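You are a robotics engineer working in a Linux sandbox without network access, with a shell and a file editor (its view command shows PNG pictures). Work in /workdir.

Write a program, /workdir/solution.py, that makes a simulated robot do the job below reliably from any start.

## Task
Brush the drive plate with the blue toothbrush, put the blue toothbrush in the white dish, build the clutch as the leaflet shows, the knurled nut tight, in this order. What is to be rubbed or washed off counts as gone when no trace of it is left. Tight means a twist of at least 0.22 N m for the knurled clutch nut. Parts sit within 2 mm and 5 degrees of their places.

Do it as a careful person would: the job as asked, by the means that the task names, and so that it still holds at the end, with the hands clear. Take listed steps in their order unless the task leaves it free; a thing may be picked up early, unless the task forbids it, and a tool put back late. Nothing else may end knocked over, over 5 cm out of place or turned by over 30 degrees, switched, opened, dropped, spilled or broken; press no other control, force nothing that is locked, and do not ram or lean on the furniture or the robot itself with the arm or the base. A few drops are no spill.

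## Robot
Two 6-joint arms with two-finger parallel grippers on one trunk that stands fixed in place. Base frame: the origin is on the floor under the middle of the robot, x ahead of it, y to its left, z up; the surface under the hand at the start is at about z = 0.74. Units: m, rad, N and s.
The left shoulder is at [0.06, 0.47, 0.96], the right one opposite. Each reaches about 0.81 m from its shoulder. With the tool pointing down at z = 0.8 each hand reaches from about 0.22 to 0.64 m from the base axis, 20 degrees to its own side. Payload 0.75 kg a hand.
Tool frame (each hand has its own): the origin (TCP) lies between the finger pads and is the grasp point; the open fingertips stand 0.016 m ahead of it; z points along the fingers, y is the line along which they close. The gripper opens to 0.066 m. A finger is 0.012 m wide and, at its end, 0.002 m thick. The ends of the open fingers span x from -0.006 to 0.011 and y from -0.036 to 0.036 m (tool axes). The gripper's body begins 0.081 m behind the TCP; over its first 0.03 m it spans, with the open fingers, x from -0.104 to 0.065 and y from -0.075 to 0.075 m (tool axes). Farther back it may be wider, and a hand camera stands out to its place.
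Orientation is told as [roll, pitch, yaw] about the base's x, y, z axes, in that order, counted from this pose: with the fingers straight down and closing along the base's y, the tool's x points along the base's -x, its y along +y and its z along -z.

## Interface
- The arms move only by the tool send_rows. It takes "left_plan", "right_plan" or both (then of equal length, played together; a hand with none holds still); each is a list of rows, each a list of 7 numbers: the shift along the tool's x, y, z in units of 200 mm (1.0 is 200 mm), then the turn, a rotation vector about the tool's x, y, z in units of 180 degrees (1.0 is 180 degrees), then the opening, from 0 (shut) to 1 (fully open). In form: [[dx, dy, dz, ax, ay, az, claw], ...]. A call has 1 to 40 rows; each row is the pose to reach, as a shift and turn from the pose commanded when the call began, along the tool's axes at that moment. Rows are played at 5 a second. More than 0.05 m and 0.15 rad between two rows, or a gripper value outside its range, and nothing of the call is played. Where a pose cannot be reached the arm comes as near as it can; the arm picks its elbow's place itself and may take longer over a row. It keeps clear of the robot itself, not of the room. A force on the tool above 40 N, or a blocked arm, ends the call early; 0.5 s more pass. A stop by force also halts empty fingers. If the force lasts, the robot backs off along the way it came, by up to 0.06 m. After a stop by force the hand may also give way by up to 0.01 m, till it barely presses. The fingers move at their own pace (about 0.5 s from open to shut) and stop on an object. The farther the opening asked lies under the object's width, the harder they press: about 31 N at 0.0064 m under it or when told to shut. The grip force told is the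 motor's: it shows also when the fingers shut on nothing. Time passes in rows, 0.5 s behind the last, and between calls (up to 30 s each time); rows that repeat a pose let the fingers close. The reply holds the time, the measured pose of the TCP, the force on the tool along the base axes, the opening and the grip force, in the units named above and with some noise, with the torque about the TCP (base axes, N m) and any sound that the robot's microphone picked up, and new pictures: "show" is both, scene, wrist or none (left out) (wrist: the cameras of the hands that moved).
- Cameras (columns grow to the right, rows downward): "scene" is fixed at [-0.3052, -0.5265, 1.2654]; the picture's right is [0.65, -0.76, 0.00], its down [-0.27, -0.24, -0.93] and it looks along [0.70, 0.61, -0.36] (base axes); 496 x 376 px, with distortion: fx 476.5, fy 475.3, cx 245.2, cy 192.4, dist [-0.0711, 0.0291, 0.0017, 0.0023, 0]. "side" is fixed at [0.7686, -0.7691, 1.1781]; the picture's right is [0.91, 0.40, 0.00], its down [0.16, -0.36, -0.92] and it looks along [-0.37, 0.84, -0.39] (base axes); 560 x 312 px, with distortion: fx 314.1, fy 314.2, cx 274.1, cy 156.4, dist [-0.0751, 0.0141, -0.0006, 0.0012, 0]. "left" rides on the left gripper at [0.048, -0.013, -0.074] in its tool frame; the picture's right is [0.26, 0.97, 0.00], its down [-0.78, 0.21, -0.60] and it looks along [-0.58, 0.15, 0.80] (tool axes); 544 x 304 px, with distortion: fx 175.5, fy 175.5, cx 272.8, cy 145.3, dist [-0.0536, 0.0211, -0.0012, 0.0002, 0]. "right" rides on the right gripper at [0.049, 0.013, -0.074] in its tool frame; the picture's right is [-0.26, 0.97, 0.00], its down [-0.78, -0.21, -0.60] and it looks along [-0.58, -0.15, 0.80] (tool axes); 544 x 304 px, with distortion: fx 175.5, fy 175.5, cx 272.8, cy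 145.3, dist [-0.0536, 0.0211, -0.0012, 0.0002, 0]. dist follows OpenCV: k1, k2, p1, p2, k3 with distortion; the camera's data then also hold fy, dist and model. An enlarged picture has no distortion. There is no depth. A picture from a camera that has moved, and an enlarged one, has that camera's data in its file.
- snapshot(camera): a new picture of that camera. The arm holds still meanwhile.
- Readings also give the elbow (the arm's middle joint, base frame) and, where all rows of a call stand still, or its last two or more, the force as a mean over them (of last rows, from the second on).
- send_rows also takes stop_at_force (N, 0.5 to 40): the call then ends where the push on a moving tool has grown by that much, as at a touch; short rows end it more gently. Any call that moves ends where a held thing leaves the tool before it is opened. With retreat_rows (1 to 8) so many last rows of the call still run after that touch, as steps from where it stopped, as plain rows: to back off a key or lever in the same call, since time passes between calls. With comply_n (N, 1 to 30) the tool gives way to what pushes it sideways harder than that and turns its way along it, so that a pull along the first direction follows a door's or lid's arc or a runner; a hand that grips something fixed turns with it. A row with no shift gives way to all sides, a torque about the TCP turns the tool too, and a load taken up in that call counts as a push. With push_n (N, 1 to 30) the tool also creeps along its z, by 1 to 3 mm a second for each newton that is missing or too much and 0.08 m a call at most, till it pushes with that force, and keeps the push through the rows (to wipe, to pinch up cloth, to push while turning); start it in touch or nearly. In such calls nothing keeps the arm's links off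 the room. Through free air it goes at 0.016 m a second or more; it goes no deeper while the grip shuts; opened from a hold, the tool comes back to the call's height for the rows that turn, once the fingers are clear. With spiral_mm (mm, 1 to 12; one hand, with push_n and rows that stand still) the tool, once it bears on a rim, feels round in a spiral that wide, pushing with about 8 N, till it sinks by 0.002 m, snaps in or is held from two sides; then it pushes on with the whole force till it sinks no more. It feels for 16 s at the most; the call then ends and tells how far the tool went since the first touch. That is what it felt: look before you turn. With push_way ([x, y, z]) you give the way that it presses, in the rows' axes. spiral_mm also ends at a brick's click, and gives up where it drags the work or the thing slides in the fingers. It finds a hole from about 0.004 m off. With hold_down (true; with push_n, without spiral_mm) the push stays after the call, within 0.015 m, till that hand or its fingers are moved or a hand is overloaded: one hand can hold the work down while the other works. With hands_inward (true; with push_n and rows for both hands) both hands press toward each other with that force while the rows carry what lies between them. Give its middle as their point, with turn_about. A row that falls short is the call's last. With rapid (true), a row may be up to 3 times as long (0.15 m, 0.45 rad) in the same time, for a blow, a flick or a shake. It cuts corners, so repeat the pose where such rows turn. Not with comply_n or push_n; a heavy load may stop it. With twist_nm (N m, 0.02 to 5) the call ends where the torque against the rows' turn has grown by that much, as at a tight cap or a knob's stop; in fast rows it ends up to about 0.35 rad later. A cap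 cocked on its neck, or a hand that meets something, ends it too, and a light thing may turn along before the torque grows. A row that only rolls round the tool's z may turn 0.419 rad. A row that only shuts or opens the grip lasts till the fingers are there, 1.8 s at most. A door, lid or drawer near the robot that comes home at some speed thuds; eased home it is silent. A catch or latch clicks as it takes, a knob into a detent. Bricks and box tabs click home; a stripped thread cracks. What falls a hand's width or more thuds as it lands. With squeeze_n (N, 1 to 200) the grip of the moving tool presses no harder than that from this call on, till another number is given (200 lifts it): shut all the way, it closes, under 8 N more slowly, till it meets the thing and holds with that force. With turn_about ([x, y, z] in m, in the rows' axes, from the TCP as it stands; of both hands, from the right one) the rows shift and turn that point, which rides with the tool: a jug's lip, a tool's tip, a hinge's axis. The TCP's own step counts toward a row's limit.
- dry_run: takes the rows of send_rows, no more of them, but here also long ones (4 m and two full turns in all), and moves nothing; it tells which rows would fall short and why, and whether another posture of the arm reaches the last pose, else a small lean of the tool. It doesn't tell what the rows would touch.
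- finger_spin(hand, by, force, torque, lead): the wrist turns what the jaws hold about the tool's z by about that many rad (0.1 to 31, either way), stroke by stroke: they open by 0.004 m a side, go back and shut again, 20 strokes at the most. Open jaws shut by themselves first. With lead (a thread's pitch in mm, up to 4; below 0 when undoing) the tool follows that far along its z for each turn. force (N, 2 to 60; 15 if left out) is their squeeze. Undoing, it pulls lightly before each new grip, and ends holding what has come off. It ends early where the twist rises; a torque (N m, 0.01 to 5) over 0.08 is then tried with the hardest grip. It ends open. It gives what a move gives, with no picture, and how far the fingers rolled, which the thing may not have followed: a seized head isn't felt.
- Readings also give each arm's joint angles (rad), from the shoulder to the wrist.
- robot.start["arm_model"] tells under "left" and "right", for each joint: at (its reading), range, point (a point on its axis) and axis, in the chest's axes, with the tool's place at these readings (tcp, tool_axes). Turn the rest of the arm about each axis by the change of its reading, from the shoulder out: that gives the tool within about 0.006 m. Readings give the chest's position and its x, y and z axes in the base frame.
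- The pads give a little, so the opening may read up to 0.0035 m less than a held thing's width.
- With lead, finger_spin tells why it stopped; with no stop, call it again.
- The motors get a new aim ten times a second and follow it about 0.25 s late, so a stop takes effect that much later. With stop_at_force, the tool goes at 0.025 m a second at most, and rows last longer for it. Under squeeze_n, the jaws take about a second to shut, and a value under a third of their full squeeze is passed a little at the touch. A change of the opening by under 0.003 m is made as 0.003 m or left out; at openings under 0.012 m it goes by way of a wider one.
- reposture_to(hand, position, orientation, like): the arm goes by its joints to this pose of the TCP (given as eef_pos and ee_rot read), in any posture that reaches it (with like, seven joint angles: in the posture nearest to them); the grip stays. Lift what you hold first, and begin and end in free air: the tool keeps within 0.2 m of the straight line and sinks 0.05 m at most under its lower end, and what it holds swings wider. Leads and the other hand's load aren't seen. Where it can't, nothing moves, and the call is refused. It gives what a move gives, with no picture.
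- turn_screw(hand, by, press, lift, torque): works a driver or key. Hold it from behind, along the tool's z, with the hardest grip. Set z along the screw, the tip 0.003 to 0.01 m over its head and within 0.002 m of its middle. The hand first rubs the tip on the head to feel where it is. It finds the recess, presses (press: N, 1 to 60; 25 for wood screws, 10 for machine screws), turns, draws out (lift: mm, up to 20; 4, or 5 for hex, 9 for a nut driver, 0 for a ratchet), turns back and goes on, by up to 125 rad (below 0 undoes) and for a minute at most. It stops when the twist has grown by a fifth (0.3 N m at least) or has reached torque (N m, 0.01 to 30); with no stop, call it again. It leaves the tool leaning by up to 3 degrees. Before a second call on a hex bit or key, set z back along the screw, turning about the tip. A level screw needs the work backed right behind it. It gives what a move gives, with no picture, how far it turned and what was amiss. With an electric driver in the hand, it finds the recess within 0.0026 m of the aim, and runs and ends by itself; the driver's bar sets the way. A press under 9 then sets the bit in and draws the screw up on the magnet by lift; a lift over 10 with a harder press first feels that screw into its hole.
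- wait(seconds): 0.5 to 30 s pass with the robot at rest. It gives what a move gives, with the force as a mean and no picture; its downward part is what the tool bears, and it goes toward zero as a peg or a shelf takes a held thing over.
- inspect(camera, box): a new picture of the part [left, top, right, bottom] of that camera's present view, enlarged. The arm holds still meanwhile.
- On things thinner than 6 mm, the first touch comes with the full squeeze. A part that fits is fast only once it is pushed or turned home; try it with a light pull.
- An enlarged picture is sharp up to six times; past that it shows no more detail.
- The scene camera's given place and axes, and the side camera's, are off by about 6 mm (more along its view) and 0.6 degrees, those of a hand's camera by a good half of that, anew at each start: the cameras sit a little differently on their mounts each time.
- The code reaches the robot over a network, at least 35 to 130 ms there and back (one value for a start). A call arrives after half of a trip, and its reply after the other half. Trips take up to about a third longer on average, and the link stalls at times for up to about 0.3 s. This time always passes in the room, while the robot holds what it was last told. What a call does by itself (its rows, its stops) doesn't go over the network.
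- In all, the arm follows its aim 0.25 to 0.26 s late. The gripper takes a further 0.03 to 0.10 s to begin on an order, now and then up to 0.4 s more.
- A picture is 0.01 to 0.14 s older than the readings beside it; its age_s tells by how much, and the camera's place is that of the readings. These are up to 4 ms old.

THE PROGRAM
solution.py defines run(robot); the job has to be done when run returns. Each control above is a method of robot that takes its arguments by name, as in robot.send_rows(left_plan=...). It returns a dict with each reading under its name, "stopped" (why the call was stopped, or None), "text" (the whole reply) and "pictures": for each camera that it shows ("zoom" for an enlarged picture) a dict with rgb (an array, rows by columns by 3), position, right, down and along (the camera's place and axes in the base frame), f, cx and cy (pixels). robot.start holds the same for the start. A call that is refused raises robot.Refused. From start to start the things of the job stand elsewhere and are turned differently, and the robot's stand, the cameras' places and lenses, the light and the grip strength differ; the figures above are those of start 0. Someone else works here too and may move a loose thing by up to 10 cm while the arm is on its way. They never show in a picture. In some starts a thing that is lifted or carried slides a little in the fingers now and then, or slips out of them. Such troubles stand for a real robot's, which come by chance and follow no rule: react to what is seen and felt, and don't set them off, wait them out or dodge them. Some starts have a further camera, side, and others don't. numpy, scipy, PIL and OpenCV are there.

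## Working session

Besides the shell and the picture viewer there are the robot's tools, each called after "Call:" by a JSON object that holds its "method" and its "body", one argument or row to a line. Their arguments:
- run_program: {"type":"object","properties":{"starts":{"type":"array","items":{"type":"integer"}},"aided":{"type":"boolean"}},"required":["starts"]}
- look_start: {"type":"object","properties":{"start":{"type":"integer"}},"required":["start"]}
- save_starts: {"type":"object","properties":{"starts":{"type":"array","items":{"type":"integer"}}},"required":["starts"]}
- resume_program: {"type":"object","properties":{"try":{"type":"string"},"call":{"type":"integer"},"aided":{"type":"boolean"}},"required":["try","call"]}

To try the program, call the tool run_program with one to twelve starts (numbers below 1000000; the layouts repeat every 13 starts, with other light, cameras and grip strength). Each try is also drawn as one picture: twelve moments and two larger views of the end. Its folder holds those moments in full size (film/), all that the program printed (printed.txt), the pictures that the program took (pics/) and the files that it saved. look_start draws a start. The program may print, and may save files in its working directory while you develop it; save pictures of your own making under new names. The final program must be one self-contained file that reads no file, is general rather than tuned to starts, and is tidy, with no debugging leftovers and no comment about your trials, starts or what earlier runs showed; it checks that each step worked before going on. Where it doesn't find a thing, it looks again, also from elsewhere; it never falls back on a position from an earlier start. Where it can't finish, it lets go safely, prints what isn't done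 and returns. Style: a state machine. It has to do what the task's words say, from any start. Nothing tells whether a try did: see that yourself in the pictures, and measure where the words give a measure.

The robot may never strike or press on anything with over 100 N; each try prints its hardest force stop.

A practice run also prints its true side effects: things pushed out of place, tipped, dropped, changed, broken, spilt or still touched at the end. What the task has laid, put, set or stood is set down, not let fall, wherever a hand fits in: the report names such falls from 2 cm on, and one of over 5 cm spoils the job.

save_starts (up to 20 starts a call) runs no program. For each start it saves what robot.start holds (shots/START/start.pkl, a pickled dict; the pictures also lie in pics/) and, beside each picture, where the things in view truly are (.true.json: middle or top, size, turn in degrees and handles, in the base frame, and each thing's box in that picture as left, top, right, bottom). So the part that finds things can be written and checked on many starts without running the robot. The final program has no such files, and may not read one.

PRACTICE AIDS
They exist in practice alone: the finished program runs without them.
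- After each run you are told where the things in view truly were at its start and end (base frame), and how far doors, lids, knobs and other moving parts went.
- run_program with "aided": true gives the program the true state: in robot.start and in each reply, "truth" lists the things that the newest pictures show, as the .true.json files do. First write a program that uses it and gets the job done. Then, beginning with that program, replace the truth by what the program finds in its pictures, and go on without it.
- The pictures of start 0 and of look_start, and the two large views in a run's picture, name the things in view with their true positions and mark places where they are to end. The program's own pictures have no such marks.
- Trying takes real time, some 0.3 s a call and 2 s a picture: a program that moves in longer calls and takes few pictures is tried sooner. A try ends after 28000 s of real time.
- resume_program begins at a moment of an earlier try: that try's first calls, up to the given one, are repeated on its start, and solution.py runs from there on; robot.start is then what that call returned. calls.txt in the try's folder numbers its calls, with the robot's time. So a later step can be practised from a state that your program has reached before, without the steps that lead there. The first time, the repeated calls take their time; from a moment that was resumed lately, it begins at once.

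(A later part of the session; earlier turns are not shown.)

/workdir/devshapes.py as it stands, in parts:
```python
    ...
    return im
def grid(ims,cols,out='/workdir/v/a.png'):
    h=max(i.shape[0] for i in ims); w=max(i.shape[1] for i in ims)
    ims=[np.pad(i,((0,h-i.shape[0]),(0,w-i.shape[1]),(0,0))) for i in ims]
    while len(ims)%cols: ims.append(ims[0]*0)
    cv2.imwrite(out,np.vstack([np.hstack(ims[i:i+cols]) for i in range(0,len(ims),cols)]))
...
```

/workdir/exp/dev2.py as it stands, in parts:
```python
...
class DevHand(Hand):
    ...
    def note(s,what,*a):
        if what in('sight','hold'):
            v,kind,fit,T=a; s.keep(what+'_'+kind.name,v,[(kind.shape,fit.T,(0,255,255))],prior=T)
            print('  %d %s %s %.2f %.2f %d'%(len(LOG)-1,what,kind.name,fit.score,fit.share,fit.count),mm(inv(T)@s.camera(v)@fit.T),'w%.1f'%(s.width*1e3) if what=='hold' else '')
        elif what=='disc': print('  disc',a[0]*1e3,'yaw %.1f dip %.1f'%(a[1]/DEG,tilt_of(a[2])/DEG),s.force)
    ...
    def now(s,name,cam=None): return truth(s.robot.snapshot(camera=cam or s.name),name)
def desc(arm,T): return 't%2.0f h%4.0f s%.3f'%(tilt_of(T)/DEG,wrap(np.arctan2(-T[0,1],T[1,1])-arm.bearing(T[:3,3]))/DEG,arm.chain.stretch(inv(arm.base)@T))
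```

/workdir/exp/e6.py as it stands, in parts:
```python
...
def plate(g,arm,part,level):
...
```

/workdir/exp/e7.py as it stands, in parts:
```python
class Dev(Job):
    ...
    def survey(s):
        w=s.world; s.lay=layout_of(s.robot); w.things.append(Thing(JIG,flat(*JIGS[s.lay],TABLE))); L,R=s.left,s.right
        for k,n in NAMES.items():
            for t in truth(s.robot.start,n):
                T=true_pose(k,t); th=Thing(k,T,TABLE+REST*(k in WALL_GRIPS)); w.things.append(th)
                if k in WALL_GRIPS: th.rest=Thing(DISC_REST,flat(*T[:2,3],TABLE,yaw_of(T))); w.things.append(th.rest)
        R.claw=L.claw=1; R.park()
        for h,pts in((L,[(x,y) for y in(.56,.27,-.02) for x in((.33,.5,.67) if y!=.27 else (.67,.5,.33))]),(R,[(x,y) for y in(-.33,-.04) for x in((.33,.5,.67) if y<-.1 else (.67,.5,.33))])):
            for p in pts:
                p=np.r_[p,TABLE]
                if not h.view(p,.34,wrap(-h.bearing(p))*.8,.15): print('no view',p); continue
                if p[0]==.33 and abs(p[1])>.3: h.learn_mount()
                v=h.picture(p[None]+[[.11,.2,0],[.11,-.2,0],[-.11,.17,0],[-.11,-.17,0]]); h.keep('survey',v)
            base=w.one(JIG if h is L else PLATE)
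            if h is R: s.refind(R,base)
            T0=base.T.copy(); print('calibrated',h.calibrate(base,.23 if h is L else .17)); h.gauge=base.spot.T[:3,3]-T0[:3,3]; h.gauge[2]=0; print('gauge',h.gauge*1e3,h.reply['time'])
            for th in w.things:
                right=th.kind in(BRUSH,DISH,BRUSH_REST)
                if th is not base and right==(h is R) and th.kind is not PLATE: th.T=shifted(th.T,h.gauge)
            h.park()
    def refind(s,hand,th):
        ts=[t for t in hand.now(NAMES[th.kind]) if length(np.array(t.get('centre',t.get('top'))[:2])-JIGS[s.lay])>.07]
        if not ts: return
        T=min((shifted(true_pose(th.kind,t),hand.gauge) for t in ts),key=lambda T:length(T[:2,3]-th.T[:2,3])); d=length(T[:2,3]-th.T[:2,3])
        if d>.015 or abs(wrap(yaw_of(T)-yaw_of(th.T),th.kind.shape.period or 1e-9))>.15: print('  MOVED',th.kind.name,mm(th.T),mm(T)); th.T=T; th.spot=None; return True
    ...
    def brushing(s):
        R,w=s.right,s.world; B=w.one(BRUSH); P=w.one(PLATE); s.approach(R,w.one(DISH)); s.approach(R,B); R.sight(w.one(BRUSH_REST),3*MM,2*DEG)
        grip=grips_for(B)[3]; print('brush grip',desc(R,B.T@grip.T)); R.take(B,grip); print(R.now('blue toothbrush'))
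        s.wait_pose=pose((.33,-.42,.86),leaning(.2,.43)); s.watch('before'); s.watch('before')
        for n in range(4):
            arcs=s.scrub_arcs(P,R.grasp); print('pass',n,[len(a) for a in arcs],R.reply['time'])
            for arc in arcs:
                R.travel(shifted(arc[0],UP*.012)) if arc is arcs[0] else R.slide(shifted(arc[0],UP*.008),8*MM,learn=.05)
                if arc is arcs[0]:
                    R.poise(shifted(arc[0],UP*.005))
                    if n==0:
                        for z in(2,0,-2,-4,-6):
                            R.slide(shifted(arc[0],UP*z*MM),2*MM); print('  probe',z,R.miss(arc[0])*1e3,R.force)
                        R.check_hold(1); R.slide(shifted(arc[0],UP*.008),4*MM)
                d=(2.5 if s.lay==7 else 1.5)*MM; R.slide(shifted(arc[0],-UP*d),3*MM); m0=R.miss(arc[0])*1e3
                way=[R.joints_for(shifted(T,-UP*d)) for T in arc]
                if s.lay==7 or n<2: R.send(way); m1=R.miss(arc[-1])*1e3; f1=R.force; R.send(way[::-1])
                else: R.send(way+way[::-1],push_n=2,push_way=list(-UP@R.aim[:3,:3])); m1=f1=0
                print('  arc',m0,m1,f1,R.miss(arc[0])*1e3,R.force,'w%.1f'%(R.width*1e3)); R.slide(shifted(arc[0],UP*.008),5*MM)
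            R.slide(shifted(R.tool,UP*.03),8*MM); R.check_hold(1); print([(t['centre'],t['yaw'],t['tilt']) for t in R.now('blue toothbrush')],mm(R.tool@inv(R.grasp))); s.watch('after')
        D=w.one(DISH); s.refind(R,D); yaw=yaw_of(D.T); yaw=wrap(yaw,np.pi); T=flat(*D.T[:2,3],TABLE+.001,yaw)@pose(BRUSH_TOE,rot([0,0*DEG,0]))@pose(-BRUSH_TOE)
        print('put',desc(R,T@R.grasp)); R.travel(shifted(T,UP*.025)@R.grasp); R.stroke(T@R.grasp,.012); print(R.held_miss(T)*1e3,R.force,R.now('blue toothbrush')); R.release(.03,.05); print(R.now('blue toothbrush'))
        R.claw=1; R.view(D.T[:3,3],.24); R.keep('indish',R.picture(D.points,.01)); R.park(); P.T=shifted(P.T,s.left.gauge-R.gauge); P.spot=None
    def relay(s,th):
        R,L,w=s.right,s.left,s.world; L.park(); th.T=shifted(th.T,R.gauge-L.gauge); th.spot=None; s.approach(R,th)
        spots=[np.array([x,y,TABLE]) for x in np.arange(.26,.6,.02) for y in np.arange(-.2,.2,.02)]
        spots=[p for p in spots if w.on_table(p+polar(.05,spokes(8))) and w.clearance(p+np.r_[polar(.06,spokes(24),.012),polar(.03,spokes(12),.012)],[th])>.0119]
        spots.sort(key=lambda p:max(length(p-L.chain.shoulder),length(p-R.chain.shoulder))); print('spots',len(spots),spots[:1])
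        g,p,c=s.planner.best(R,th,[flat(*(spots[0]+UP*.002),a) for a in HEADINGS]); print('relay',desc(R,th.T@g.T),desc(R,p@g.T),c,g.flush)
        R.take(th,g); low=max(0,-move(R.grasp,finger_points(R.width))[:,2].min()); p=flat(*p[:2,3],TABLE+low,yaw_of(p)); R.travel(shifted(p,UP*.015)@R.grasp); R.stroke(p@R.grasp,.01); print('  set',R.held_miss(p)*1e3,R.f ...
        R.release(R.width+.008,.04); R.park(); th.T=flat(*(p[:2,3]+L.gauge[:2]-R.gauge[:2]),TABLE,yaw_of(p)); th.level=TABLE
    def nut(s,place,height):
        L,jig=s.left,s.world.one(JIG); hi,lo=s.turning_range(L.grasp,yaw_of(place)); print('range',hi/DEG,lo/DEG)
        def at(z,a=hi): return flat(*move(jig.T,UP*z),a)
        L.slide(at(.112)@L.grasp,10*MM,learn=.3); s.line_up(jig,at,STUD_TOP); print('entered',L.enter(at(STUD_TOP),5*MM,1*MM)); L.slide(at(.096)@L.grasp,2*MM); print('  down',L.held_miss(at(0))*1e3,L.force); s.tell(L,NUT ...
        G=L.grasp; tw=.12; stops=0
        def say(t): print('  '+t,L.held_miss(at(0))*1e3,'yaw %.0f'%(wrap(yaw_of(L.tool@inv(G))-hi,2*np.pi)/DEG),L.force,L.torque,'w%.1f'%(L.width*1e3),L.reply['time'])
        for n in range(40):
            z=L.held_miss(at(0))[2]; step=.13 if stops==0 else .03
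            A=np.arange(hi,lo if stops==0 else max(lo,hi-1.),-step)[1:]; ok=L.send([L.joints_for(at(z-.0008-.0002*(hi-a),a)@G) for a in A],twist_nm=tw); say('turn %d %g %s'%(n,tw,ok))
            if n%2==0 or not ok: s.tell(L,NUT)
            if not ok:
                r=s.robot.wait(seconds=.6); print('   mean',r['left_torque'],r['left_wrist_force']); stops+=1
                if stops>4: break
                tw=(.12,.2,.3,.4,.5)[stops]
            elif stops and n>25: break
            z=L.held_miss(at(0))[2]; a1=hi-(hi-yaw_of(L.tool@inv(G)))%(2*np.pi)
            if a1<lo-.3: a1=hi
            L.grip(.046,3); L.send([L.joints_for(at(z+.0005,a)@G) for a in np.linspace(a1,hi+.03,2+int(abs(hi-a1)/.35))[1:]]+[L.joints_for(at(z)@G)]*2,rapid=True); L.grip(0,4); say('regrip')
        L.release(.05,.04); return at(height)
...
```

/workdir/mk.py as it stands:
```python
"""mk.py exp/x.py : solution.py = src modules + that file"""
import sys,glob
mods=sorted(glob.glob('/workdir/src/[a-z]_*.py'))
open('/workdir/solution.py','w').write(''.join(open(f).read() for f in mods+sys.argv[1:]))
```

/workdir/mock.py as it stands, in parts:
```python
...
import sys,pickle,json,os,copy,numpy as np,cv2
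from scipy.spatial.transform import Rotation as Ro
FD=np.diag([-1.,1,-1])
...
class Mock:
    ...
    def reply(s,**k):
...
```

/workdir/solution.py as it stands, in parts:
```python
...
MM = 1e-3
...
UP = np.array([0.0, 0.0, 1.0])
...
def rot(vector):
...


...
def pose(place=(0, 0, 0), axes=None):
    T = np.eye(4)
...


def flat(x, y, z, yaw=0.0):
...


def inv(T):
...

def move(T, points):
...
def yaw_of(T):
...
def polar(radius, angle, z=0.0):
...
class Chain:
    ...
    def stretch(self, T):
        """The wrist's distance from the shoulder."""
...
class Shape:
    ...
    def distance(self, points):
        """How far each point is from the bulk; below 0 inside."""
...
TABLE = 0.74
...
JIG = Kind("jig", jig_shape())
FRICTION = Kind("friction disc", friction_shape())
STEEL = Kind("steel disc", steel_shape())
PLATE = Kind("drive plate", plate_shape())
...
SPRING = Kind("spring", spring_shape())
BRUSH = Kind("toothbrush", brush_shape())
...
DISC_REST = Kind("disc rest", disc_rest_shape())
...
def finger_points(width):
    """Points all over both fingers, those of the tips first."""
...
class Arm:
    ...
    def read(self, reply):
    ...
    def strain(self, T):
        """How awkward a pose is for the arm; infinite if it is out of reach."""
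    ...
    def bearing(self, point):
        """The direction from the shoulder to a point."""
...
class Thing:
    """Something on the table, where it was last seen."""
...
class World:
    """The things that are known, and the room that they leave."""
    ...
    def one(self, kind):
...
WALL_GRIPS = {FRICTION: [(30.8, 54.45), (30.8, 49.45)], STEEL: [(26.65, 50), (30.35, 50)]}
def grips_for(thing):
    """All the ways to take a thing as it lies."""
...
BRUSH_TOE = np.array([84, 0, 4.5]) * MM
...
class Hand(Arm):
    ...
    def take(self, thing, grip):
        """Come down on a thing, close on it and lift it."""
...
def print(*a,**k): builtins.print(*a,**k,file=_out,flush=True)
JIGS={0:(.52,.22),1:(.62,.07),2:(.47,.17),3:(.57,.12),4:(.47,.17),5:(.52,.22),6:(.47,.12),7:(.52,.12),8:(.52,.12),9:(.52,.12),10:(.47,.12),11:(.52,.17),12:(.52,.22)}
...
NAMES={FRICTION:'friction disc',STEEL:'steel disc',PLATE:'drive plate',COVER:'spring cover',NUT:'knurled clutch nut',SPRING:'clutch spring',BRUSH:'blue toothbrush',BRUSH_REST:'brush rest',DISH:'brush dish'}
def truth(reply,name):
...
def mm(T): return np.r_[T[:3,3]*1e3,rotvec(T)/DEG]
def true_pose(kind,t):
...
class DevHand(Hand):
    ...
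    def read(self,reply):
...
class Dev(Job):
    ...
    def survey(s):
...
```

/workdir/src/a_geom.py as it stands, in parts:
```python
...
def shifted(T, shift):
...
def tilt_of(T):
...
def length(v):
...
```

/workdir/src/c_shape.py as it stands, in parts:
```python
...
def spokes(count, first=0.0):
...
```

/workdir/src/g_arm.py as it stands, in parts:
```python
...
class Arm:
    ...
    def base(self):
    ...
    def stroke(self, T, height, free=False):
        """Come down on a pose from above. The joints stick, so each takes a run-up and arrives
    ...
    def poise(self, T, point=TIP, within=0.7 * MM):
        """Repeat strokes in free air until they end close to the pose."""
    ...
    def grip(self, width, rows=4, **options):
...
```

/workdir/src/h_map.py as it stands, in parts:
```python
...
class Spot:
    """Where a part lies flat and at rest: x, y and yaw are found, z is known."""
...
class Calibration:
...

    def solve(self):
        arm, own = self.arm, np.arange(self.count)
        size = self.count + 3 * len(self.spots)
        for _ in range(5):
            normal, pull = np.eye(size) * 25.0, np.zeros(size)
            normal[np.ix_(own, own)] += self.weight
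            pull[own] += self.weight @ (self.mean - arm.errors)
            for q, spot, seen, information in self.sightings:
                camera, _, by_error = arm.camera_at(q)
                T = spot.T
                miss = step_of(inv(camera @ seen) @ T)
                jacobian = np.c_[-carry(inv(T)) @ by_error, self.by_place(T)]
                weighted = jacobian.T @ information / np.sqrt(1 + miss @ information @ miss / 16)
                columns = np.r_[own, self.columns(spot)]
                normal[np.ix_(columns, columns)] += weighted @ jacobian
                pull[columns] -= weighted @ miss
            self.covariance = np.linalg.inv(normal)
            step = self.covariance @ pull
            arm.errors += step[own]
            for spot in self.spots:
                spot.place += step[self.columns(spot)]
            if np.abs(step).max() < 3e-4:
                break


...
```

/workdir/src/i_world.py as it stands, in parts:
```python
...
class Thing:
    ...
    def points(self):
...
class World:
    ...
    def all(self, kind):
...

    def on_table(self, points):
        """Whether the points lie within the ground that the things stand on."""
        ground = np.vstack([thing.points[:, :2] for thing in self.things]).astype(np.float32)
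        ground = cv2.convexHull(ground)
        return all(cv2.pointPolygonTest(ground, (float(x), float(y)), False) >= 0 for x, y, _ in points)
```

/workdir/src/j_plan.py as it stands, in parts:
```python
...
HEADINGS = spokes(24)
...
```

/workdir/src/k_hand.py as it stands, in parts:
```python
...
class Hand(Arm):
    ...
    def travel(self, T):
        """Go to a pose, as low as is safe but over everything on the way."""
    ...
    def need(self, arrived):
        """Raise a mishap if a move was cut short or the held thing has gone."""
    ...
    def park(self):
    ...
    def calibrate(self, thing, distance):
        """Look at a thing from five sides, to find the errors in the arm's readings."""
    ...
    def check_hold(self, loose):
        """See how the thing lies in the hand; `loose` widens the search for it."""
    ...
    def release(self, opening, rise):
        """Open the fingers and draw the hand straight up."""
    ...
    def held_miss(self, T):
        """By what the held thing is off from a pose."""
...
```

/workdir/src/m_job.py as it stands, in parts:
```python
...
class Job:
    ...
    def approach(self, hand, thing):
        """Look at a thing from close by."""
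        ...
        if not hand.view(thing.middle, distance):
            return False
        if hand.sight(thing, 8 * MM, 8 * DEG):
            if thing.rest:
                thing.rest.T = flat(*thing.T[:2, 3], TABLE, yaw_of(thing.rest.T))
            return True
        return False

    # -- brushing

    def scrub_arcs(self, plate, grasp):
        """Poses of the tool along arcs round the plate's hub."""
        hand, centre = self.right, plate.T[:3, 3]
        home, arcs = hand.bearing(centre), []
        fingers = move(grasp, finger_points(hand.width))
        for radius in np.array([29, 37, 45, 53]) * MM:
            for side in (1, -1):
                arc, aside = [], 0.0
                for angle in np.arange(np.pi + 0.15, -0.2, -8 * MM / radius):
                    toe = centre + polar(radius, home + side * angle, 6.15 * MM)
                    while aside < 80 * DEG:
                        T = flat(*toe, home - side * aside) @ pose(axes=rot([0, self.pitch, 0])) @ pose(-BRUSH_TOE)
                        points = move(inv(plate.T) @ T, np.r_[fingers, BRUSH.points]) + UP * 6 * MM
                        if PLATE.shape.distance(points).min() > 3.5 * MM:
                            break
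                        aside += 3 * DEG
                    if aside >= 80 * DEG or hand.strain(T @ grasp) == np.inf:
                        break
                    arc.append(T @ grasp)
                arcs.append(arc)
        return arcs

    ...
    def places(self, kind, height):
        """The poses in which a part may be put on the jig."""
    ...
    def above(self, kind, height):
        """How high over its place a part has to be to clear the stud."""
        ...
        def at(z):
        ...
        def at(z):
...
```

```bash
cd /workdir && cat > /tmp/dbg.py <<'E'
import sys; sys.path.insert(0,'/workdir'); sys.argv=['mock.py','7','fake']
import mock,os,numpy as np
src=open('/workdir/solution.py').read(); os.chdir('/tmp/mock'); G={}; exec(compile(src,'/workdir/solution.py','exec'),G)
globals().update(G)
m=mock.Mock(7)
def fake(view,shape,T,spread,others=()):
    f=G['Fit'](T,.9,100,np.eye(6)*1e6); f.score=.5; return f
G['locate']=fake
j=Dev(m); j.survey(); R=j.right; w=j.world; B=w.one(BRUSH); P=w.one(PLATE); g=grips_for(B)[3]; R.take(B,g)
import builtins; print=builtins.print
print(mm(R.grasp),mm(g.T),R.width)
centre=P.T[:3,3]; home=R.bearing(centre); fingers=move(R.grasp,finger_points(R.width))
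toe=centre+polar(.029,home+np.pi+.15,6.15*MM); print(toe)
for aside in (0,.3,.6,1):
    T=flat(*toe,home-aside)@pose(axes=rot([0,j.pitch,0]))@pose(-BRUSH_TOE)
    pts=move(inv(P.T)@T,np.r_[fingers,BRUSH.points])+UP*6*MM; d=PLATE.shape.distance(pts); print(d.min(),pts[d.argmin()],R.strain(T@R.grasp),R.chain.stretch(T@R.grasp))
E
python3 /tmp/dbg.py
```

```text
[ 61.11  -0.    30.79   0.06 154.84   0.19] [ 60.64   0.    28.97   0.   155.     0.  ] 0.012
[ 0.34 -0.08  0.75]
0.0036782610605937665 [-0.01  0.02  0.03] inf 0.3858414398500789
0.0034634611968262802 [-0.01  0.01  0.03] 1.5263298557713199 0.390972545797222
0.004581273558791408 [-0.01  0.02  0.01] 0.9655714545327199 0.4064739366765723
0.0047423615273494875 [-0.01  0.02  0.01] 0.46946485604850546 0.4390068502138076
```

```bash
cd /workdir && python3 - <<'E'
s=open('exp/e7.py').read()
s=s.replace("grip=grips_for(B)[3]; print(","grip=s.brush_grip(B,P); print(")
open('exp/e7.py','w').write(s)
s=open('src/m_job.py').read()
s=s.replace('''    def scrub_arcs(self, plate, grasp):''','''    def brush_grip(self, brush, plate):
        """The grip on the brush with which the hand best reaches all over the plate."""
        hand, centre = self.right, plate.T[:3, 3]
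        home = hand.bearing(centre)
        poses = [flat(*(centre + polar(53 * MM, home + angle, 6 * MM)), home) @ pose(-BRUSH_TOE) for angle in spokes(4)]

        def cost(grip):
            return (self.planner.cost(hand, brush.T @ grip.T, grip.opening, 30 * MM, [brush, brush.rest])
                    + sum(min(hand.strain(T @ grip.T), 50) for T in poses) + tilt_of(grip.T))

        return min(grips_for(brush), key=cost)

    def scrub_arcs(self, plate, grasp):''')
open('src/m_job.py','w').write(s)
E
python3 mk.py exp/dev2.py exp/e7.py; for l in 7 10 0 2 1; do python3 mock.py $l fake; grep -v "^  " /tmp/mock/out.txt | cut -c1-150| tail -32; tail -8 /tmp/mock/out.txt | cut -c1-150; done
```

```text
time 1087.6999999999964 calls 362 pics 70
calibrated True
gauge [-0.  0.  0.] 97.80000000000004
calibrated True
gauge [-0.  0.  0.] 166.4500000000002
brush grip t 0 h -33 s0.518
[{'name': 'blue toothbrush', 'centre': [0.438, -0.199, 0.755], 'size': [0.19, 0.016, 0.015], 'yaw': -2.0, 'tilt': 177, 'foot_top_z': [0.744, 0.766], '
 watch before [0.358, -0.05, 0.757] 122.0 231.2500000000003
 watch before [0.358, -0.05, 0.757] 122.0 263.85000000000036
pass 0 [12, 12, 17, 17, 20, 20, 24, 24] 247.30000000000035
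[([0.438, -0.199, 0.755], -2.0, 177)] [ 272.02 -155.41  783.83   -0.8     1.77   54.55]
 watch after [0.358, -0.05, 0.757] 122.0 449.2499999999993
pass 1 [12, 12, 17, 17, 20, 20, 24, 24] 432.69999999999936
[([0.438, -0.199, 0.755], -2.0, 177)] [ 272.15 -155.41  783.8    -0.8     1.75   54.56]
 watch after [0.358, -0.05, 0.757] 122.0 624.1499999999977
pass 2 [12, 12, 17, 17, 20, 20, 24, 24] 607.5999999999977
[([0.438, -0.199, 0.755], -2.0, 177)] [ 272.25 -155.41  783.78   -0.79    1.73   54.56]
 watch after [0.358, -0.05, 0.757] 122.0 799.0499999999959
pass 3 [12, 12, 17, 17, 20, 20, 24, 24] 782.4999999999959
[([0.438, -0.199, 0.755], -2.0, 177)] [ 272.31 -155.44  783.77   -0.79    1.73   54.57]
 watch after [0.358, -0.05, 0.757] 122.0 973.949999999994
put t 0 h  -9 s0.474
[-0.28  0.45  0.03] [-0.8  0.4 -0.4] [{'name': 'blue toothbrush', 'centre': [0.438, -0.199, 0.755], 'size': [0.19, 0.016, 0.015], 'yaw': -2.0, 'tilt':
[{'name': 'blue toothbrush', 'centre': [0.438, -0.199, 0.755], 'size': [0.19, 0.016, 0.015], 'yaw': -2.0, 'tilt': 177, 'foot_top_z': [0.744, 0.766], '
== friction disc 988.5499999999939
 plan t10 h  24 s0.548 | t10 h  -4 s0.542 0.2 w24 False
== steel disc 1061.6499999999958
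spots 0 []
Traceback (most recent call last):
IndexError: list index out of range

  File "/workdir/solution.py", line 1699, in build
    if s.planner.best(L,th,s.places(kind,height),s.above(kind,height))[0] is None: s.relay(th)
                                                                                   ~~~~~~~^^^^
  File "/workdir/solution.py", line 1671, in relay
    g,p,c=s.planner.best(R,th,[flat(*(spots[0]+UP*.002),a) for a in HEADINGS]); print('relay',desc(R,th.T@g.T),desc(R,p@g.T),c,g.flush)
                                      ~~~~~^^^
IndexError: list index out of range

time 989.249999999996 calls 327 pics 61
calibrated True
gauge [-0.  0.  0.] 94.60000000000005
calibrated True
gauge [ 0. -0.  0.] 161.0500000000002
brush grip t 0 h -40 s0.456
[{'name': 'blue toothbrush', 'centre': [0.355, -0.188, 0.755], 'size': [0.19, 0.016, 0.015], 'yaw': -2.0, 'tilt': 177, 'foot_top_z': [0.744, 0.766], '
 watch before [0.337, -0.042, 0.757] -31.0 225.50000000000028
 watch before [0.337, -0.042, 0.757] -31.0 256.5000000000003
pass 0 [12, 12, 17, 17, 20, 20, 24, 24] 240.7500000000003
[([0.355, -0.188, 0.755], -2.0, 177)] [ 255.6  -151.19  783.83   -0.85    1.75   57.  ]
 watch after [0.337, -0.042, 0.757] -31.0 436.0499999999992
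pass 1 [12, 12, 17, 17, 20, 20, 24, 24] 420.2999999999993
[([0.355, -0.188, 0.755], -2.0, 177)] [ 255.74 -151.16  783.79   -0.84    1.73   57.  ]
 watch after [0.337, -0.042, 0.757] -31.0 608.1499999999982
pass 2 [12, 12, 17, 17, 20, 20, 24, 24] 592.3999999999982
[([0.355, -0.188, 0.755], -2.0, 177)] [ 255.84 -151.15  783.76   -0.83    1.71   57.01]
 watch after [0.337, -0.042, 0.757] -31.0 778.9499999999973
pass 3 [12, 12, 17, 17, 20, 20, 24, 24] 763.1999999999973
[([0.355, -0.188, 0.755], -2.0, 177)] [ 255.92 -151.16  783.75   -0.83    1.7    57.01]
 watch after [0.337, -0.042, 0.757] -31.0 949.7499999999965
put t 0 h -21 s0.447
[-0.35  0.31 -0.02] [-0.5  0.7 -0.1] [{'name': 'blue toothbrush', 'centre': [0.355, -0.188, 0.755], 'size': [0.19, 0.016, 0.015], 'yaw': -2.0, 'tilt':
[{'name': 'blue toothbrush', 'centre': [0.355, -0.188, 0.755], 'size': [0.19, 0.016, 0.015], 'yaw': -2.0, 'tilt': 177, 'foot_top_z': [0.744, 0.766], '
  arc [-1.25 -1.5  -4.72] 0 0 [-0.66 -0.37 -3.35] [-0.5  0.7 -0.1] w12.0
  39 hold toothbrush 0.50 0.90 100 [ 0.  0. -0.  0.  0.  0.] w12.0
[([0.355, -0.188, 0.755], -2.0, 177)] [ 255.92 -151.16  783.75   -0.83    1.7    57.01]
 watch after [0.337, -0.042, 0.757] -31.0 949.7499999999965
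  40 sight drive plate 0.50 0.90 100 [-0. -0. -0.  0.  0.  0.] 
put t 0 h -21 s0.447
[-0.35  0.31 -0.02] [-0.5  0.7 -0.1] [{'name': 'blue toothbrush', 'centre': [0.355, -0.188, 0.755], 'size': [0.19, 0.016, 0.015], 'yaw': -2.0, 'tilt':
[{'name': 'blue toothbrush', 'centre': [0.355, -0.188, 0.755], 'size': [0.19, 0.016, 0.015], 'yaw': -2.0, 'tilt': 177, 'foot_top_z': [0.744, 0.766], '
time 1380.3000000000002 calls 640 pics 159
calibrated True
gauge [0. 0. 0.] 96.00000000000003
calibrated True
gauge [0. 0. 0.] 167.0500000000002
== friction disc 105.65000000000005
 plan t18 h  10 s0.515 | t18 h  33 s0.495 0.6 w24 False
== steel disc 224.7500000000003
 plan t40 h  29 s0.567 | t40 h  89 s0.499 2.9 w23 False
== friction disc 266.0500000000003
 plan t 0 h  -7 s0.453 | t 0 h -12 s0.519 0.3 w24 False
== drive plate 305.79999999999967
 plan t 0 h -77 s0.559 | t 0 h  73 s0.529 0.4 w28 False
== spring 356.4499999999991
 plan t25 h  39 s0.572 | t25 h -31 s0.491 1.2 w10 False
== spring 400.79999999999853
 plan t18 h -37 s0.576 | t18 h  11 s0.497 2.6 w10 False
== spring 441.19999999999794
 plan t10 h  18 s0.558 | t10 h  -1 s0.457 0.1 w10 False
== spring 485.04999999999734
 plan t10 h -12 s0.523 | t10 h   2 s0.478 0.3 w10 False
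== spring 530.0499999999968
 plan t 0 h   0 s0.483 | t 0 h   2 s0.547 0.0 w10 False
== spring 563.5499999999961
 plan t 0 h  -0 s0.286 | t 0 h  -4 s0.502 0.6 w10 False
== spring 604.8499999999955
 plan t 0 h  -3 s0.258 | t 0 h   9 s0.532 0.9 w10 False
== spring cover 648.9999999999949
 plan t 0 h  -1 s0.384 | t 0 h  -1 s0.532 0.1 w40 False
== knurled nut 688.7999999999944
 plan t 0 h -15 s0.415 | t 0 h  -1 s0.534 0.0 w35 False
range 164.99999999999983 -105.0
entered True
  regrip [ -0.26   0.19 295.57] yaw -0 [0.3 0.7 0.2] [ 0.01  0.01 -0.01] w35.0 1343.799999999999
  turn 39 0.12 True [ -0.04   0.72 297.64] yaw 92 [0.3 0.7 0.2] [ 0.01  0.01 -0.01] w35.0 1352.2999999999993
  regrip [ -0.29   0.2  301.47] yaw -0 [0.3 0.7 0.2] [ 0.01  0.01 -0.01] w35.0 1359.4999999999993
  116 sight knurled nut 0.50 0.90 100 [-0. -0.  0.  0.  0.  0.] 
  TRUTH knurled nut []
  TRUTH spring []
  TRUTH spring cover []
  TRUTH knurled nut []
time 1348.2499999999989 calls 631 pics 159
calibrated True
gauge [-0.  0.  0.] 95.40000000000003
calibrated True
gauge [-0.  0.  0.] 165.2500000000002
== friction disc 105.05000000000005
 plan t10 h -10 s0.458 | t10 h  -4 s0.472 0.5 w24 False
== steel disc 217.70000000000033
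 plan t40 h  41 s0.563 | t40 h -85 s0.549 2.6 w23 False
== friction disc 264.05000000000035
 plan t10 h   8 s0.465 | t10 h  -4 s0.472 0.2 w24 False
== drive plate 297.9499999999997
 plan t 0 h  12 s0.564 | t 0 h  -9 s0.515 0.0 w28 False
== spring 338.94999999999914
 plan t10 h   6 s0.572 | t10 h   2 s0.476 2.0 w10 False
== spring 378.09999999999854
 plan t 0 h   2 s0.393 | t 0 h   4 s0.483 0.0 w10 False
== spring 413.399999999998
 plan t 0 h   1 s0.362 | t 0 h  -5 s0.503 0.2 w10 False
== spring 446.69999999999743
 plan t 0 h   6 s0.350 | t 0 h  -5 s0.536 0.2 w10 False
== spring 491.44999999999686
 plan t 0 h   5 s0.326 | t 0 h  -7 s0.479 0.4 w10 False
== spring 530.1499999999962
 plan t 0 h   7 s0.266 | t 0 h  22 s0.552 0.8 w10 False
== spring 574.8999999999954
 plan t 0 h  -5 s0.249 | t 0 h  33 s0.542 1.0 w10 False
== spring cover 616.7999999999947
 plan t 0 h  -4 s0.297 | t 0 h   6 s0.517 0.6 w40 False
== knurled nut 656.5499999999942
 plan t 0 h   2 s0.406 | t 0 h   6 s0.519 0.0 w35 False
range 190.00000000000003 -79.9999999999998
entered True
  regrip [ -0.3    0.18 288.57] yaw -0 [ 0.4 -0.4  0.3] [ 0.03 -0.01  0.02] w35.0 1311.9499999999978
  turn 39 0.12 True [  0.03   0.53 290.58] yaw 92 [ 0.4 -0.4  0.3] [ 0.03 -0.01  0.02] w35.0 1320.449999999998
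  regrip [ -0.33   0.2  294.32] yaw -0 [ 0.4 -0.4  0.3] [ 0.03 -0.01  0.02] w35.0 1327.649999999998
  116 sight knurled nut 0.50 0.90 100 [-0. -0. -0.  0.  0.  0.] 
  TRUTH knurled nut []
  TRUTH spring []
  TRUTH spring cover []
  TRUTH knurled nut []
time 247.65000000000038 calls 95 pics 39
calibrated True
gauge [-0.  0.  0.] 90.40000000000005
calibrated True
gauge [-0. -0.  0.] 162.6500000000002
== friction disc 103.25000000000007
 plan t35 h  16 s0.577 | t35 h  33 s0.569 1.7 w24 False
== steel disc 220.60000000000034
spots 0 []
Traceback (most recent call last):
IndexError: list index out of range

  File "/workdir/solution.py", line 1699, in build
    if s.planner.best(L,th,s.places(kind,height),s.above(kind,height))[0] is None: s.relay(th)
                                                                                   ~~~~~~~^^^^
  File "/workdir/solution.py", line 1671, in relay
    g,p,c=s.planner.best(R,th,[flat(*(spots[0]+UP*.002),a) for a in HEADINGS]); print('relay',desc(R,th.T@g.T),desc(R,p@g.T),c,g.flush)
                                      ~~~~~^^^
IndexError: list index out of range
```

```bash
cd /workdir && cat > /tmp/free.py <<'E'
import sys; sys.path.insert(0,'/workdir')
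import mock,os,numpy as np
src=open('/workdir/solution.py').read(); os.chdir('/tmp/mock'); G={}; exec(compile(src,'/workdir/solution.py','exec'),G)
globals().update(G)
import builtins; print=builtins.print
ims=[]
for lay in range(13):
    m=mock.Mock(lay); w=World(); w.things.append(Thing(JIG,flat(*JIGS[lay],TABLE)))
    for k,n in NAMES.items():
        for t in truth(m.start,n):
            T=true_pose(k,t); th=Thing(k,T); w.things.append(th)
            if k in WALL_GRIPS: th.rest=Thing(DISC_REST,flat(*T[:2,3],TABLE,yaw_of(T))); w.things.append(th.rest)
    im=np.full((500,360,3),255,np.uint8)
    def px(p): return (int((p[0]-.1)*500),int((.62-p[1])*500-0))
    for th in w.things:
        h=cv2.convexHull(np.array([px(p) for p in th.points],np.int32)); cv2.polylines(im,[h],True,{STEEL:(255,0,0),PLATE:(0,0,255),SPRING:(0,160,0),FRICTION:(0,140,255)}.get(th.kind,(0,0,0)),1)
    for y in(.47,-.47):
        cv2.circle(im,px((.06,y)),int(.59*500),(180,180,180),1); cv2.circle(im,px((.06,y)),int(.70*500),(220,220,220),1)
    cv2.putText(im,str(lay),(5,20),0,.7,(0,0,0),2); cv2.rectangle(im,(0,0),(359,499),(0,0,0)); ims.append(im)
ims+= [ims[0]*0+255]*2
cv2.imwrite('/workdir/v/a.png',np.vstack([np.hstack(ims[i*5:i*5+5]) for i in range(3)]))
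E
python3 /tmp/free.py
```

```text
(no output)
```

View /workdir/v/a.png

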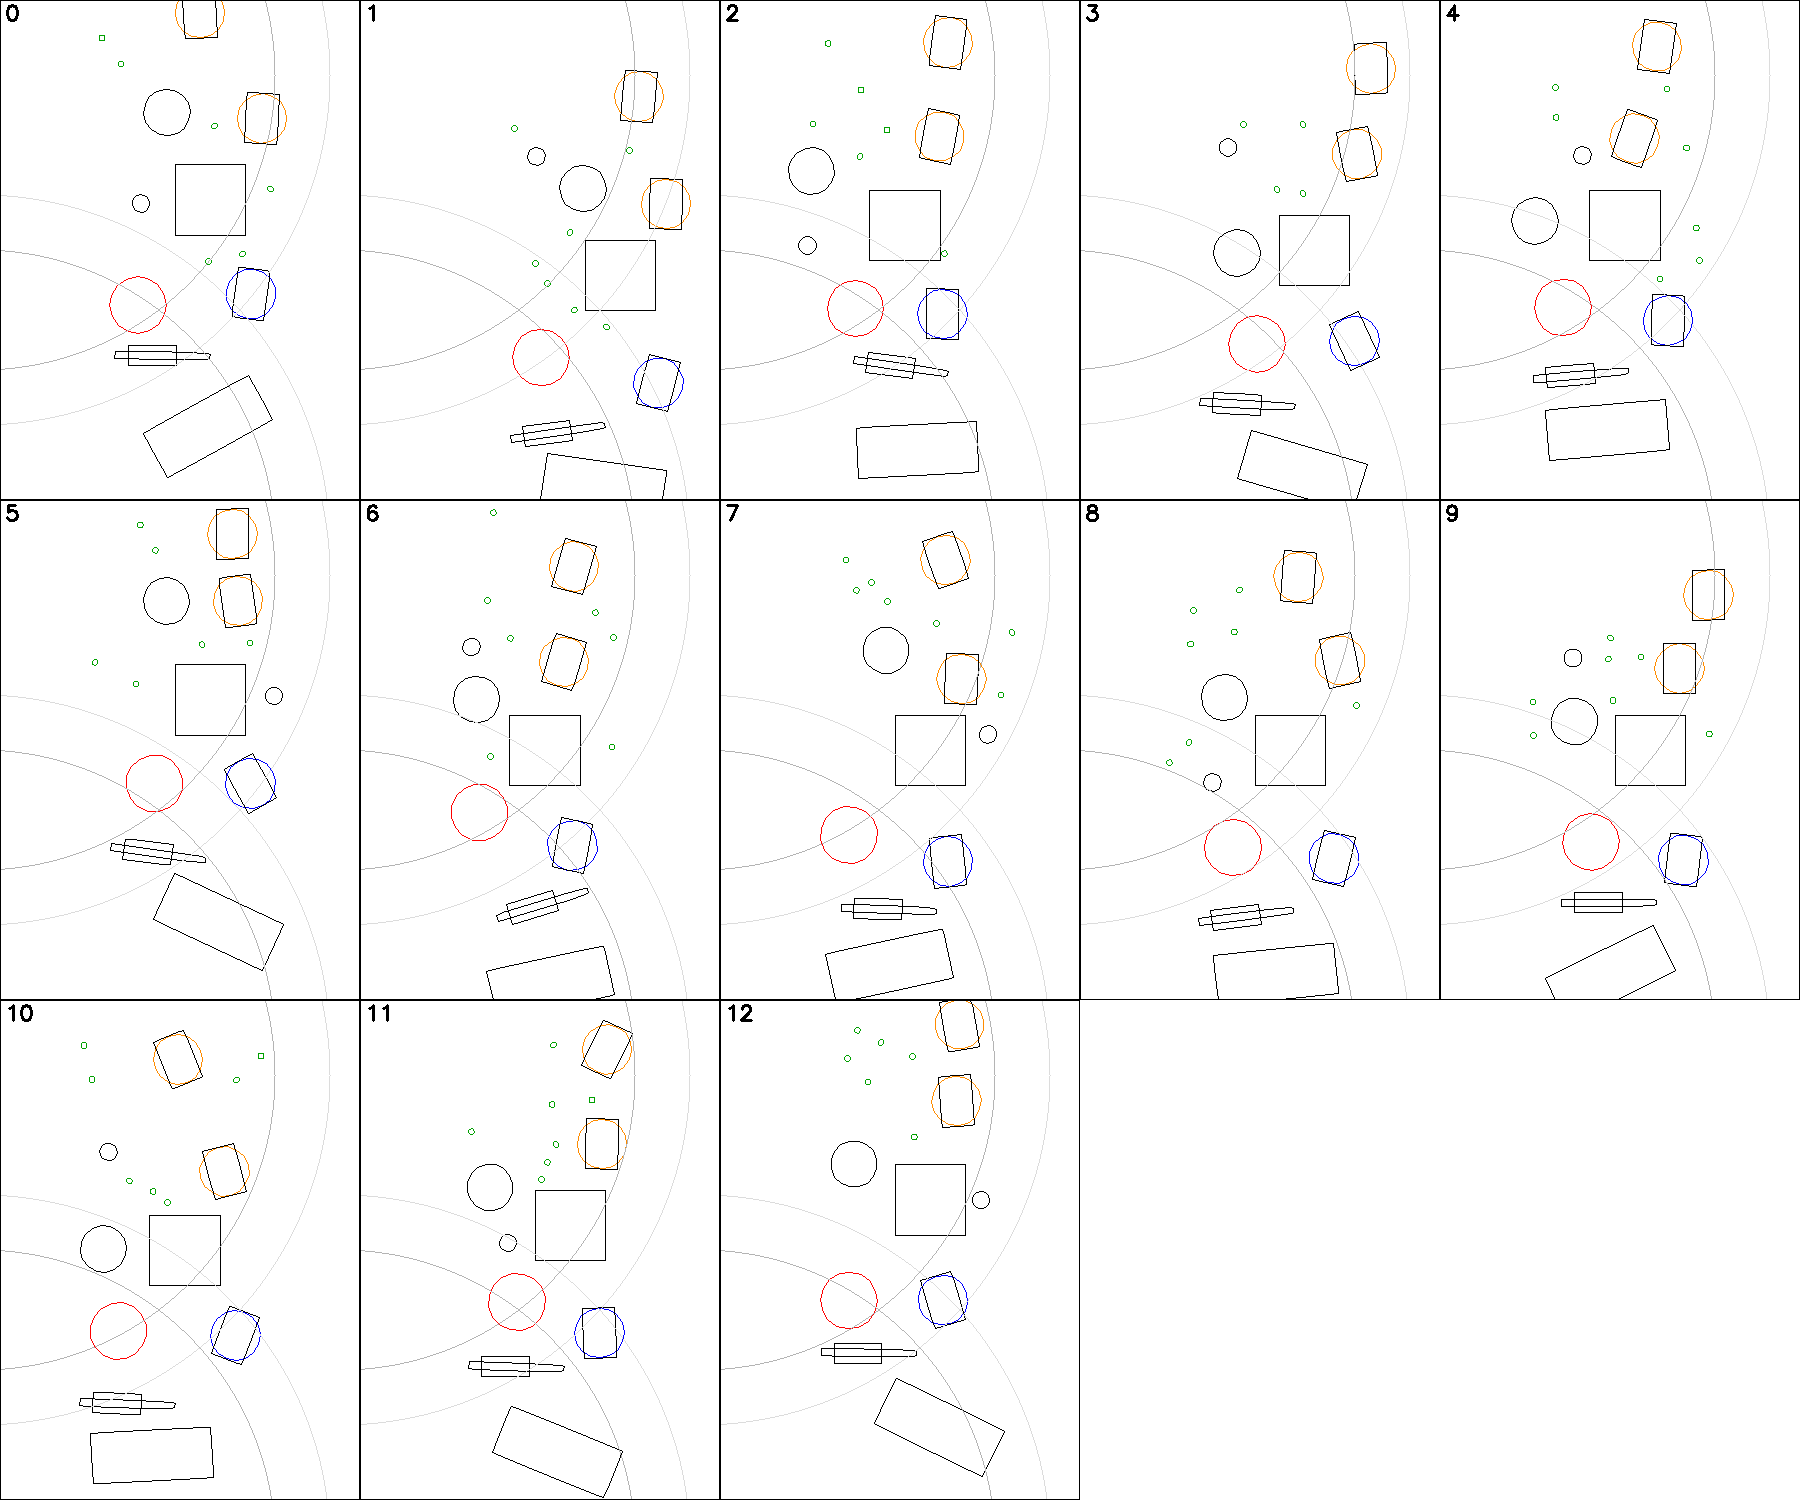

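```bash
cd /workdir && python3 - <<'E'
s=open('src/i_world.py').read()
a=s.index("    def on_table(self, points):")
s=s[:a]+'''    def free_spots(self, thing, shoulders):
        """Places with room for a thing, the best for arms with these shoulders first.
        They lie between the other things, where there is sure to be table."""
        ground = np.vstack([other.points[:, :2] for other in self.things])
        outline = cv2.convexHull(ground.astype(np.float32))
        taken = np.vstack([other.points[:, :2] for other in self.things if other is not thing])
        spots = np.mgrid[0.2:0.8:0.01, -0.6:0.7:0.01].reshape(2, -1).T
        spots = spots[[cv2.pointPolygonTest(outline, tuple(spot.tolist()), False) > 0 for spot in spots]]
        room = cKDTree(taken).query(spots)[0] - thing.kind.radius
        far = np.max([np.linalg.norm(spots - shoulder[:2], axis=1) for shoulder in shoulders], 0)
        cost = 4 * (1 - room / 0.035).clip(0) ** 2 + ((far - 0.5) / 0.1).clip(0) ** 2
        chosen = []
        for index in np.argsort(cost):
            if room[index] > 4 * MM and all(length(spots[index] - spot[:2]) > 0.025 for spot in chosen):
                chosen.append(np.r_[spots[index], TABLE])
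            if len(chosen) == 6:
                break
        return chosen
'''
open('src/i_world.py','w').write(s)
s=open('src/a_geom.py').read()
s=s.replace("from scipy.spatial.transform","from scipy.spatial import cKDTree\nfrom scipy.spatial.transform")
open('src/a_geom.py','w').write(s)
s=open('src/h_map.py').read()
s=s.replace('''    def solve(self):
        arm, own''','''    def swing(self, angle):
        """Turn all about the arm's first joint, which an arm cannot tell from its own pictures."""
        foot = self.arm.chain.shoulder
        turn = pose(foot, rot(UP * angle)) @ pose(-foot)
        for errors in (self.arm.errors, self.mean):
            errors[0] += angle * np.sign(self.arm.chain.axes[0, 2])
        for spot in self.spots:
            spot.place = Spot(turn @ spot.T, spot.z).place
        self.solve()
        return turn

    def solve(self):
        arm, own''')
open('src/h_map.py','w').write(s)
s=open('src/m_job.py').read()
s=s.replace('''    # -- brushing
''','''    def align(self, by_left, by_right):
        """Make both arms agree on a point that they have seen; the turns that this takes."""
        hands = self.left, self.right
        ways = [np.cross(UP, by_left - hand.chain.shoulder)[:2] * sign for hand, sign in zip(hands, (1, -1))]
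        angles = np.linalg.solve(np.column_stack(ways), (by_right - by_left)[:2])
        return [hand.calibration.swing(angle) for hand, angle in zip(hands, angles)]

    # -- moving a part on the table

    def plan_shift(self, hand, thing, user, onward):
        """The grip and the place with which a hand best puts a part ready for its user.
        onward(part) tells the cost of the work that is to follow."""
        best = None, None, np.inf
        for spot in self.world.free_spots(thing, [hand.chain.shoulder, user.chain.shoulder]):
            for yaws in HEADINGS[::2, None] if thing.kind is PLATE else [HEADINGS]:
                self.world.things.remove(thing)
                later = onward(Thing(thing.kind, flat(*spot, yaws[0])))
                self.world.things.append(thing)
                if later < best[2]:
                    grip, place, cost = self.planner.best(hand, thing, [flat(*(spot + UP * MM), yaw) for yaw in yaws])
                    if later + cost < best[2]:
                        best = grip, shifted(place, -UP * MM), later + cost
        return best

    def set_down(self, hand, place):
        """Stand the held part on the table and let go of it."""
        thing = hand.held
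        hand.travel(shifted(place, UP * 15 * MM) @ hand.grasp)
        hand.check_hold(1.5)
        low = max(0.0, -move(hand.grasp, finger_points(hand.width))[:, 2].min())
        hand.need(hand.poise(shifted(place, UP * (low + 5 * MM)) @ hand.grasp, within=1.5 * MM))
        hand.need(hand.stroke(shifted(place, UP * (low - 0.7 * MM)) @ hand.grasp, 8 * MM))
        hand.note("set", hand.held_miss(place))
        hand.release(hand.width + 8 * MM, 40 * MM)
        thing.T, thing.level = flat(*thing.T[:2, 3], TABLE, yaw_of(thing.T)), TABLE

    # -- brushing
''')
open('src/m_job.py','w').write(s)

s=open('exp/e7.py').read()
a=s.index("            T0=base.T.copy()"); b=s.index("    def refind(")
s=s[:a]+'''            T0=base.T.copy(); print('calibrated',h.calibrate(base,.23 if h is L else .17)); h.gauge=base.spot.T[:3,3]-T0[:3,3]; h.gauge[2]=0; print('gauge',h.gauge*1e3,h.reply['time']); h.park()
        P,J=w.one(PLATE),w.one(JIG); pr=P.spot.T[:3,3]; P.spot=None; P.T=shifted(P.T,L.gauge-R.gauge); s.approach(L,P); tl,tr=s.align(P.spot.T[:3,3],pr); J.T=tl@J.T; P.T=tl@P.T; P.spot=None
        print('aligned',mm(tl)[5],mm(tr)[5],'jig',mm(J.T),'plate',mm(P.T),[t['centre'] for t in L.now('drive plate')]); L.gauge=R.gauge=np.r_[J.T[:2,3]-JIGS[s.lay],0]; L.park()
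        for th in w.things:
            if th not in(P,J): th.T=shifted(th.T,L.gauge)
'''+s[b:]
a=s.index("    def relay(s,th):"); b=s.index("    def nut(")
s=s[:a]+'''    def relay(s,th,places,rise):
        R,L,w=s.right,s.left,s.world; L.park(); th.spot=None; s.approach(R,th)
        g,p,c=s.plan_shift(R,th,L,lambda t:s.planner.best(L,t,places,rise)[2]); print('relay',desc(R,th.T@g.T),desc(R,p@g.T),c,g.flush,mm(p))
        R.take(th,g); s.set_down(R,p); R.park()
'''+s[b:]
s=s.replace("is None: s.relay(th)","is None: s.relay(th,s.places(kind,height),s.above(kind,height))")
s=s.replace("z=L.held_miss(at(0))[2]; step","z=np.clip(L.held_miss(at(0))[2],.0905,.098); step").replace("z=L.held_miss(at(0))[2]; a1","z=np.clip(L.held_miss(at(0))[2],.0905,.098); a1")
open('exp/e7.py','w').write(s)
E
python3 mk.py exp/dev2.py exp/e7.py; for l in 7 1 3; do ( time python3 mock.py $l fake ) 2>&1 | grep -v "^$\|user\|sys"; grep -v "^  " /tmp/mock/out.txt | grep -v "watch\|^\[\|pass\|==" | cut -c1-150| tail -32; done
```

```text
time 2188.250000000039 calls 937 pics 196
real	0m15.191s
calibrated True
gauge [-0.  0.  0.] 97.80000000000004
calibrated True
gauge [-0.  0.  0.] 166.4500000000002
aligned 5.756040967328024e-14 -1.5456551077667736e-13 jig [520. 120. 740.   0.   0.   0.] plate [358. -50. 740.   0.   0. 122.] [[0.358, -0.05, 0.757]
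brush grip t 0 h -33 s0.518
put t 0 h  -9 s0.475
 plan t10 h  24 s0.548 | t10 h  -4 s0.542 0.2 w24 False
relay t10 h -27 s0.569 t10 h -16 s0.564 2.492750764023723 False [320.  80. 740.   0.   0. -45.]
 plan t 0 h  16 s0.480 | t 0 h -50 s0.551 2.3 w20 True
 plan t10 h  20 s0.473 | t10 h  -4 s0.542 0.3 w24 False
 plan t18 h -58 s0.569 | t18 h  67 s0.561 0.9 w28 False
 plan t25 h  13 s0.565 | t25 h   8 s0.533 2.4 w10 False
 plan t25 h  16 s0.553 | t25 h  20 s0.527 3.2 w10 False
 plan t 0 h  -4 s0.486 | t 0 h   5 s0.552 0.0 w10 False
 plan t 0 h  -4 s0.382 | t 0 h  -6 s0.549 0.1 w10 False
 plan t 0 h   5 s0.346 | t 0 h  -4 s0.573 0.5 w10 False
 plan t10 h-107 s0.326 | t10 h   3 s0.544 0.9 w10 False
 plan t18 h 110 s0.320 | t18 h -20 s0.545 1.1 w10 False
 plan t10 h -79 s0.396 | t10 h   7 s0.550 0.5 w40 False
 plan t35 h -36 s0.568 | t35 h -38 s0.493 3.4 w35 False
range 109.99999999999993 -65.00000000000001
entered True
time 883.6499999999927 calls 385 pics 128
real	0m17.331s
calibrated True
gauge [-0.  0.  0.] 90.40000000000005
calibrated True
gauge [-0. -0.  0.] 162.6500000000002
aligned -2.7617749149338855e-14 4.161074205167059e-14 jig [620.  70. 740.   0.   0.  -0.] plate [462. -95. 740.   0.   0.  88.] [[0.462, -0.095, 0.757
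 plan t35 h  16 s0.577 | t35 h  33 s0.569 1.7 w24 False
relay t45 h  16 s0.566 t45 h -42 s0.532 9.65593587187358 True [ 410.   20.  740.   -0.   -0. -135.]
 plan t35 h  98 s0.560 | t35 h   2 s0.568 3.8 w20 True
 plan t30 h   3 s0.499 | t30 h  -6 s0.582 2.3 w24 False
relay t 0 h -60 s0.551 t 0 h  58 s0.561 1.7758143735794012 False [ 440.  -60.  740.   -0.   -0. -150.]
 plan t35 h -36 s0.563 | t35 h   6 s0.575 1.5 w28 False
relay t35 h   2 s0.571 t35 h  41 s0.541 2.4446901652702007 False [470.   0. 740.   0.   0. -45.]
 plan t25 h  19 s0.545 | t25 h   7 s0.569 0.6 w10 False
 plan t30 h   8 s0.563 | t30 h -11 s0.558 0.8 w10 False
 plan t30 h  40 s0.524 | t30 h  -6 s0.576 1.3 w10 False
 plan t35 h  48 s0.518 | t35 h   2 s0.568 1.7 w10 False
 plan t40 h -83 s0.557 | t40 h  23 s0.590 3.0 w10 False
 plan t45 h  80 s0.539 | t45 h  -9 s0.583 4.5 w10 False
Traceback (most recent call last):
Mishap: not seen

time 1144.7999999999925 calls 538 pics 145
real	0m18.413s
calibrated True
gauge [ 0. -0.  0.] 93.95000000000006
calibrated True
gauge [0. 0. 0.] 167.0000000000002
aligned 4.215291244725039e-14 -4.0589944113665805e-14 jig [570. 120. 740.   0.   0.   0.] plate [454. -68. 740.   0.   0.  21.] [[0.454, -0.068, 0.757
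 plan t18 h   5 s0.562 | t18 h  -7 s0.552 0.4 w24 False
relay t45 h  -8 s0.568 t45 h -88 s0.546 6.369419701584201 False [ 360.   10.  740.   -0.   -0. -120.]
 plan t10 h   1 s0.514 | t10 h -53 s0.569 2.4 w20 True
 plan t18 h  22 s0.540 | t18 h  31 s0.545 0.4 w24 False
relay t 0 h  65 s0.564 t 0 h -52 s0.536 0.5558620598660529 False [390. -50. 740.  -0.  -0. -90.]
 plan t18 h  13 s0.557 | t18 h -11 s0.562 0.3 w28 False
 plan t10 h  -6 s0.507 | t10 h   2 s0.557 0.1 w10 False
 plan t10 h   2 s0.463 | t10 h   6 s0.552 0.1 w10 False
 plan t10 h   4 s0.457 | t10 h  -7 s0.576 0.5 w10 False
 plan t18 h -86 s0.381 | t18 h   1 s0.557 0.9 w10 False
 plan t18 h  57 s0.471 | t18 h   4 s0.561 0.6 w40 False
 plan t18 h -94 s0.375 | t18 h   4 s0.563 0.9 w35 False
range 35.00000000000006 -74.99999999999993
entered True
```

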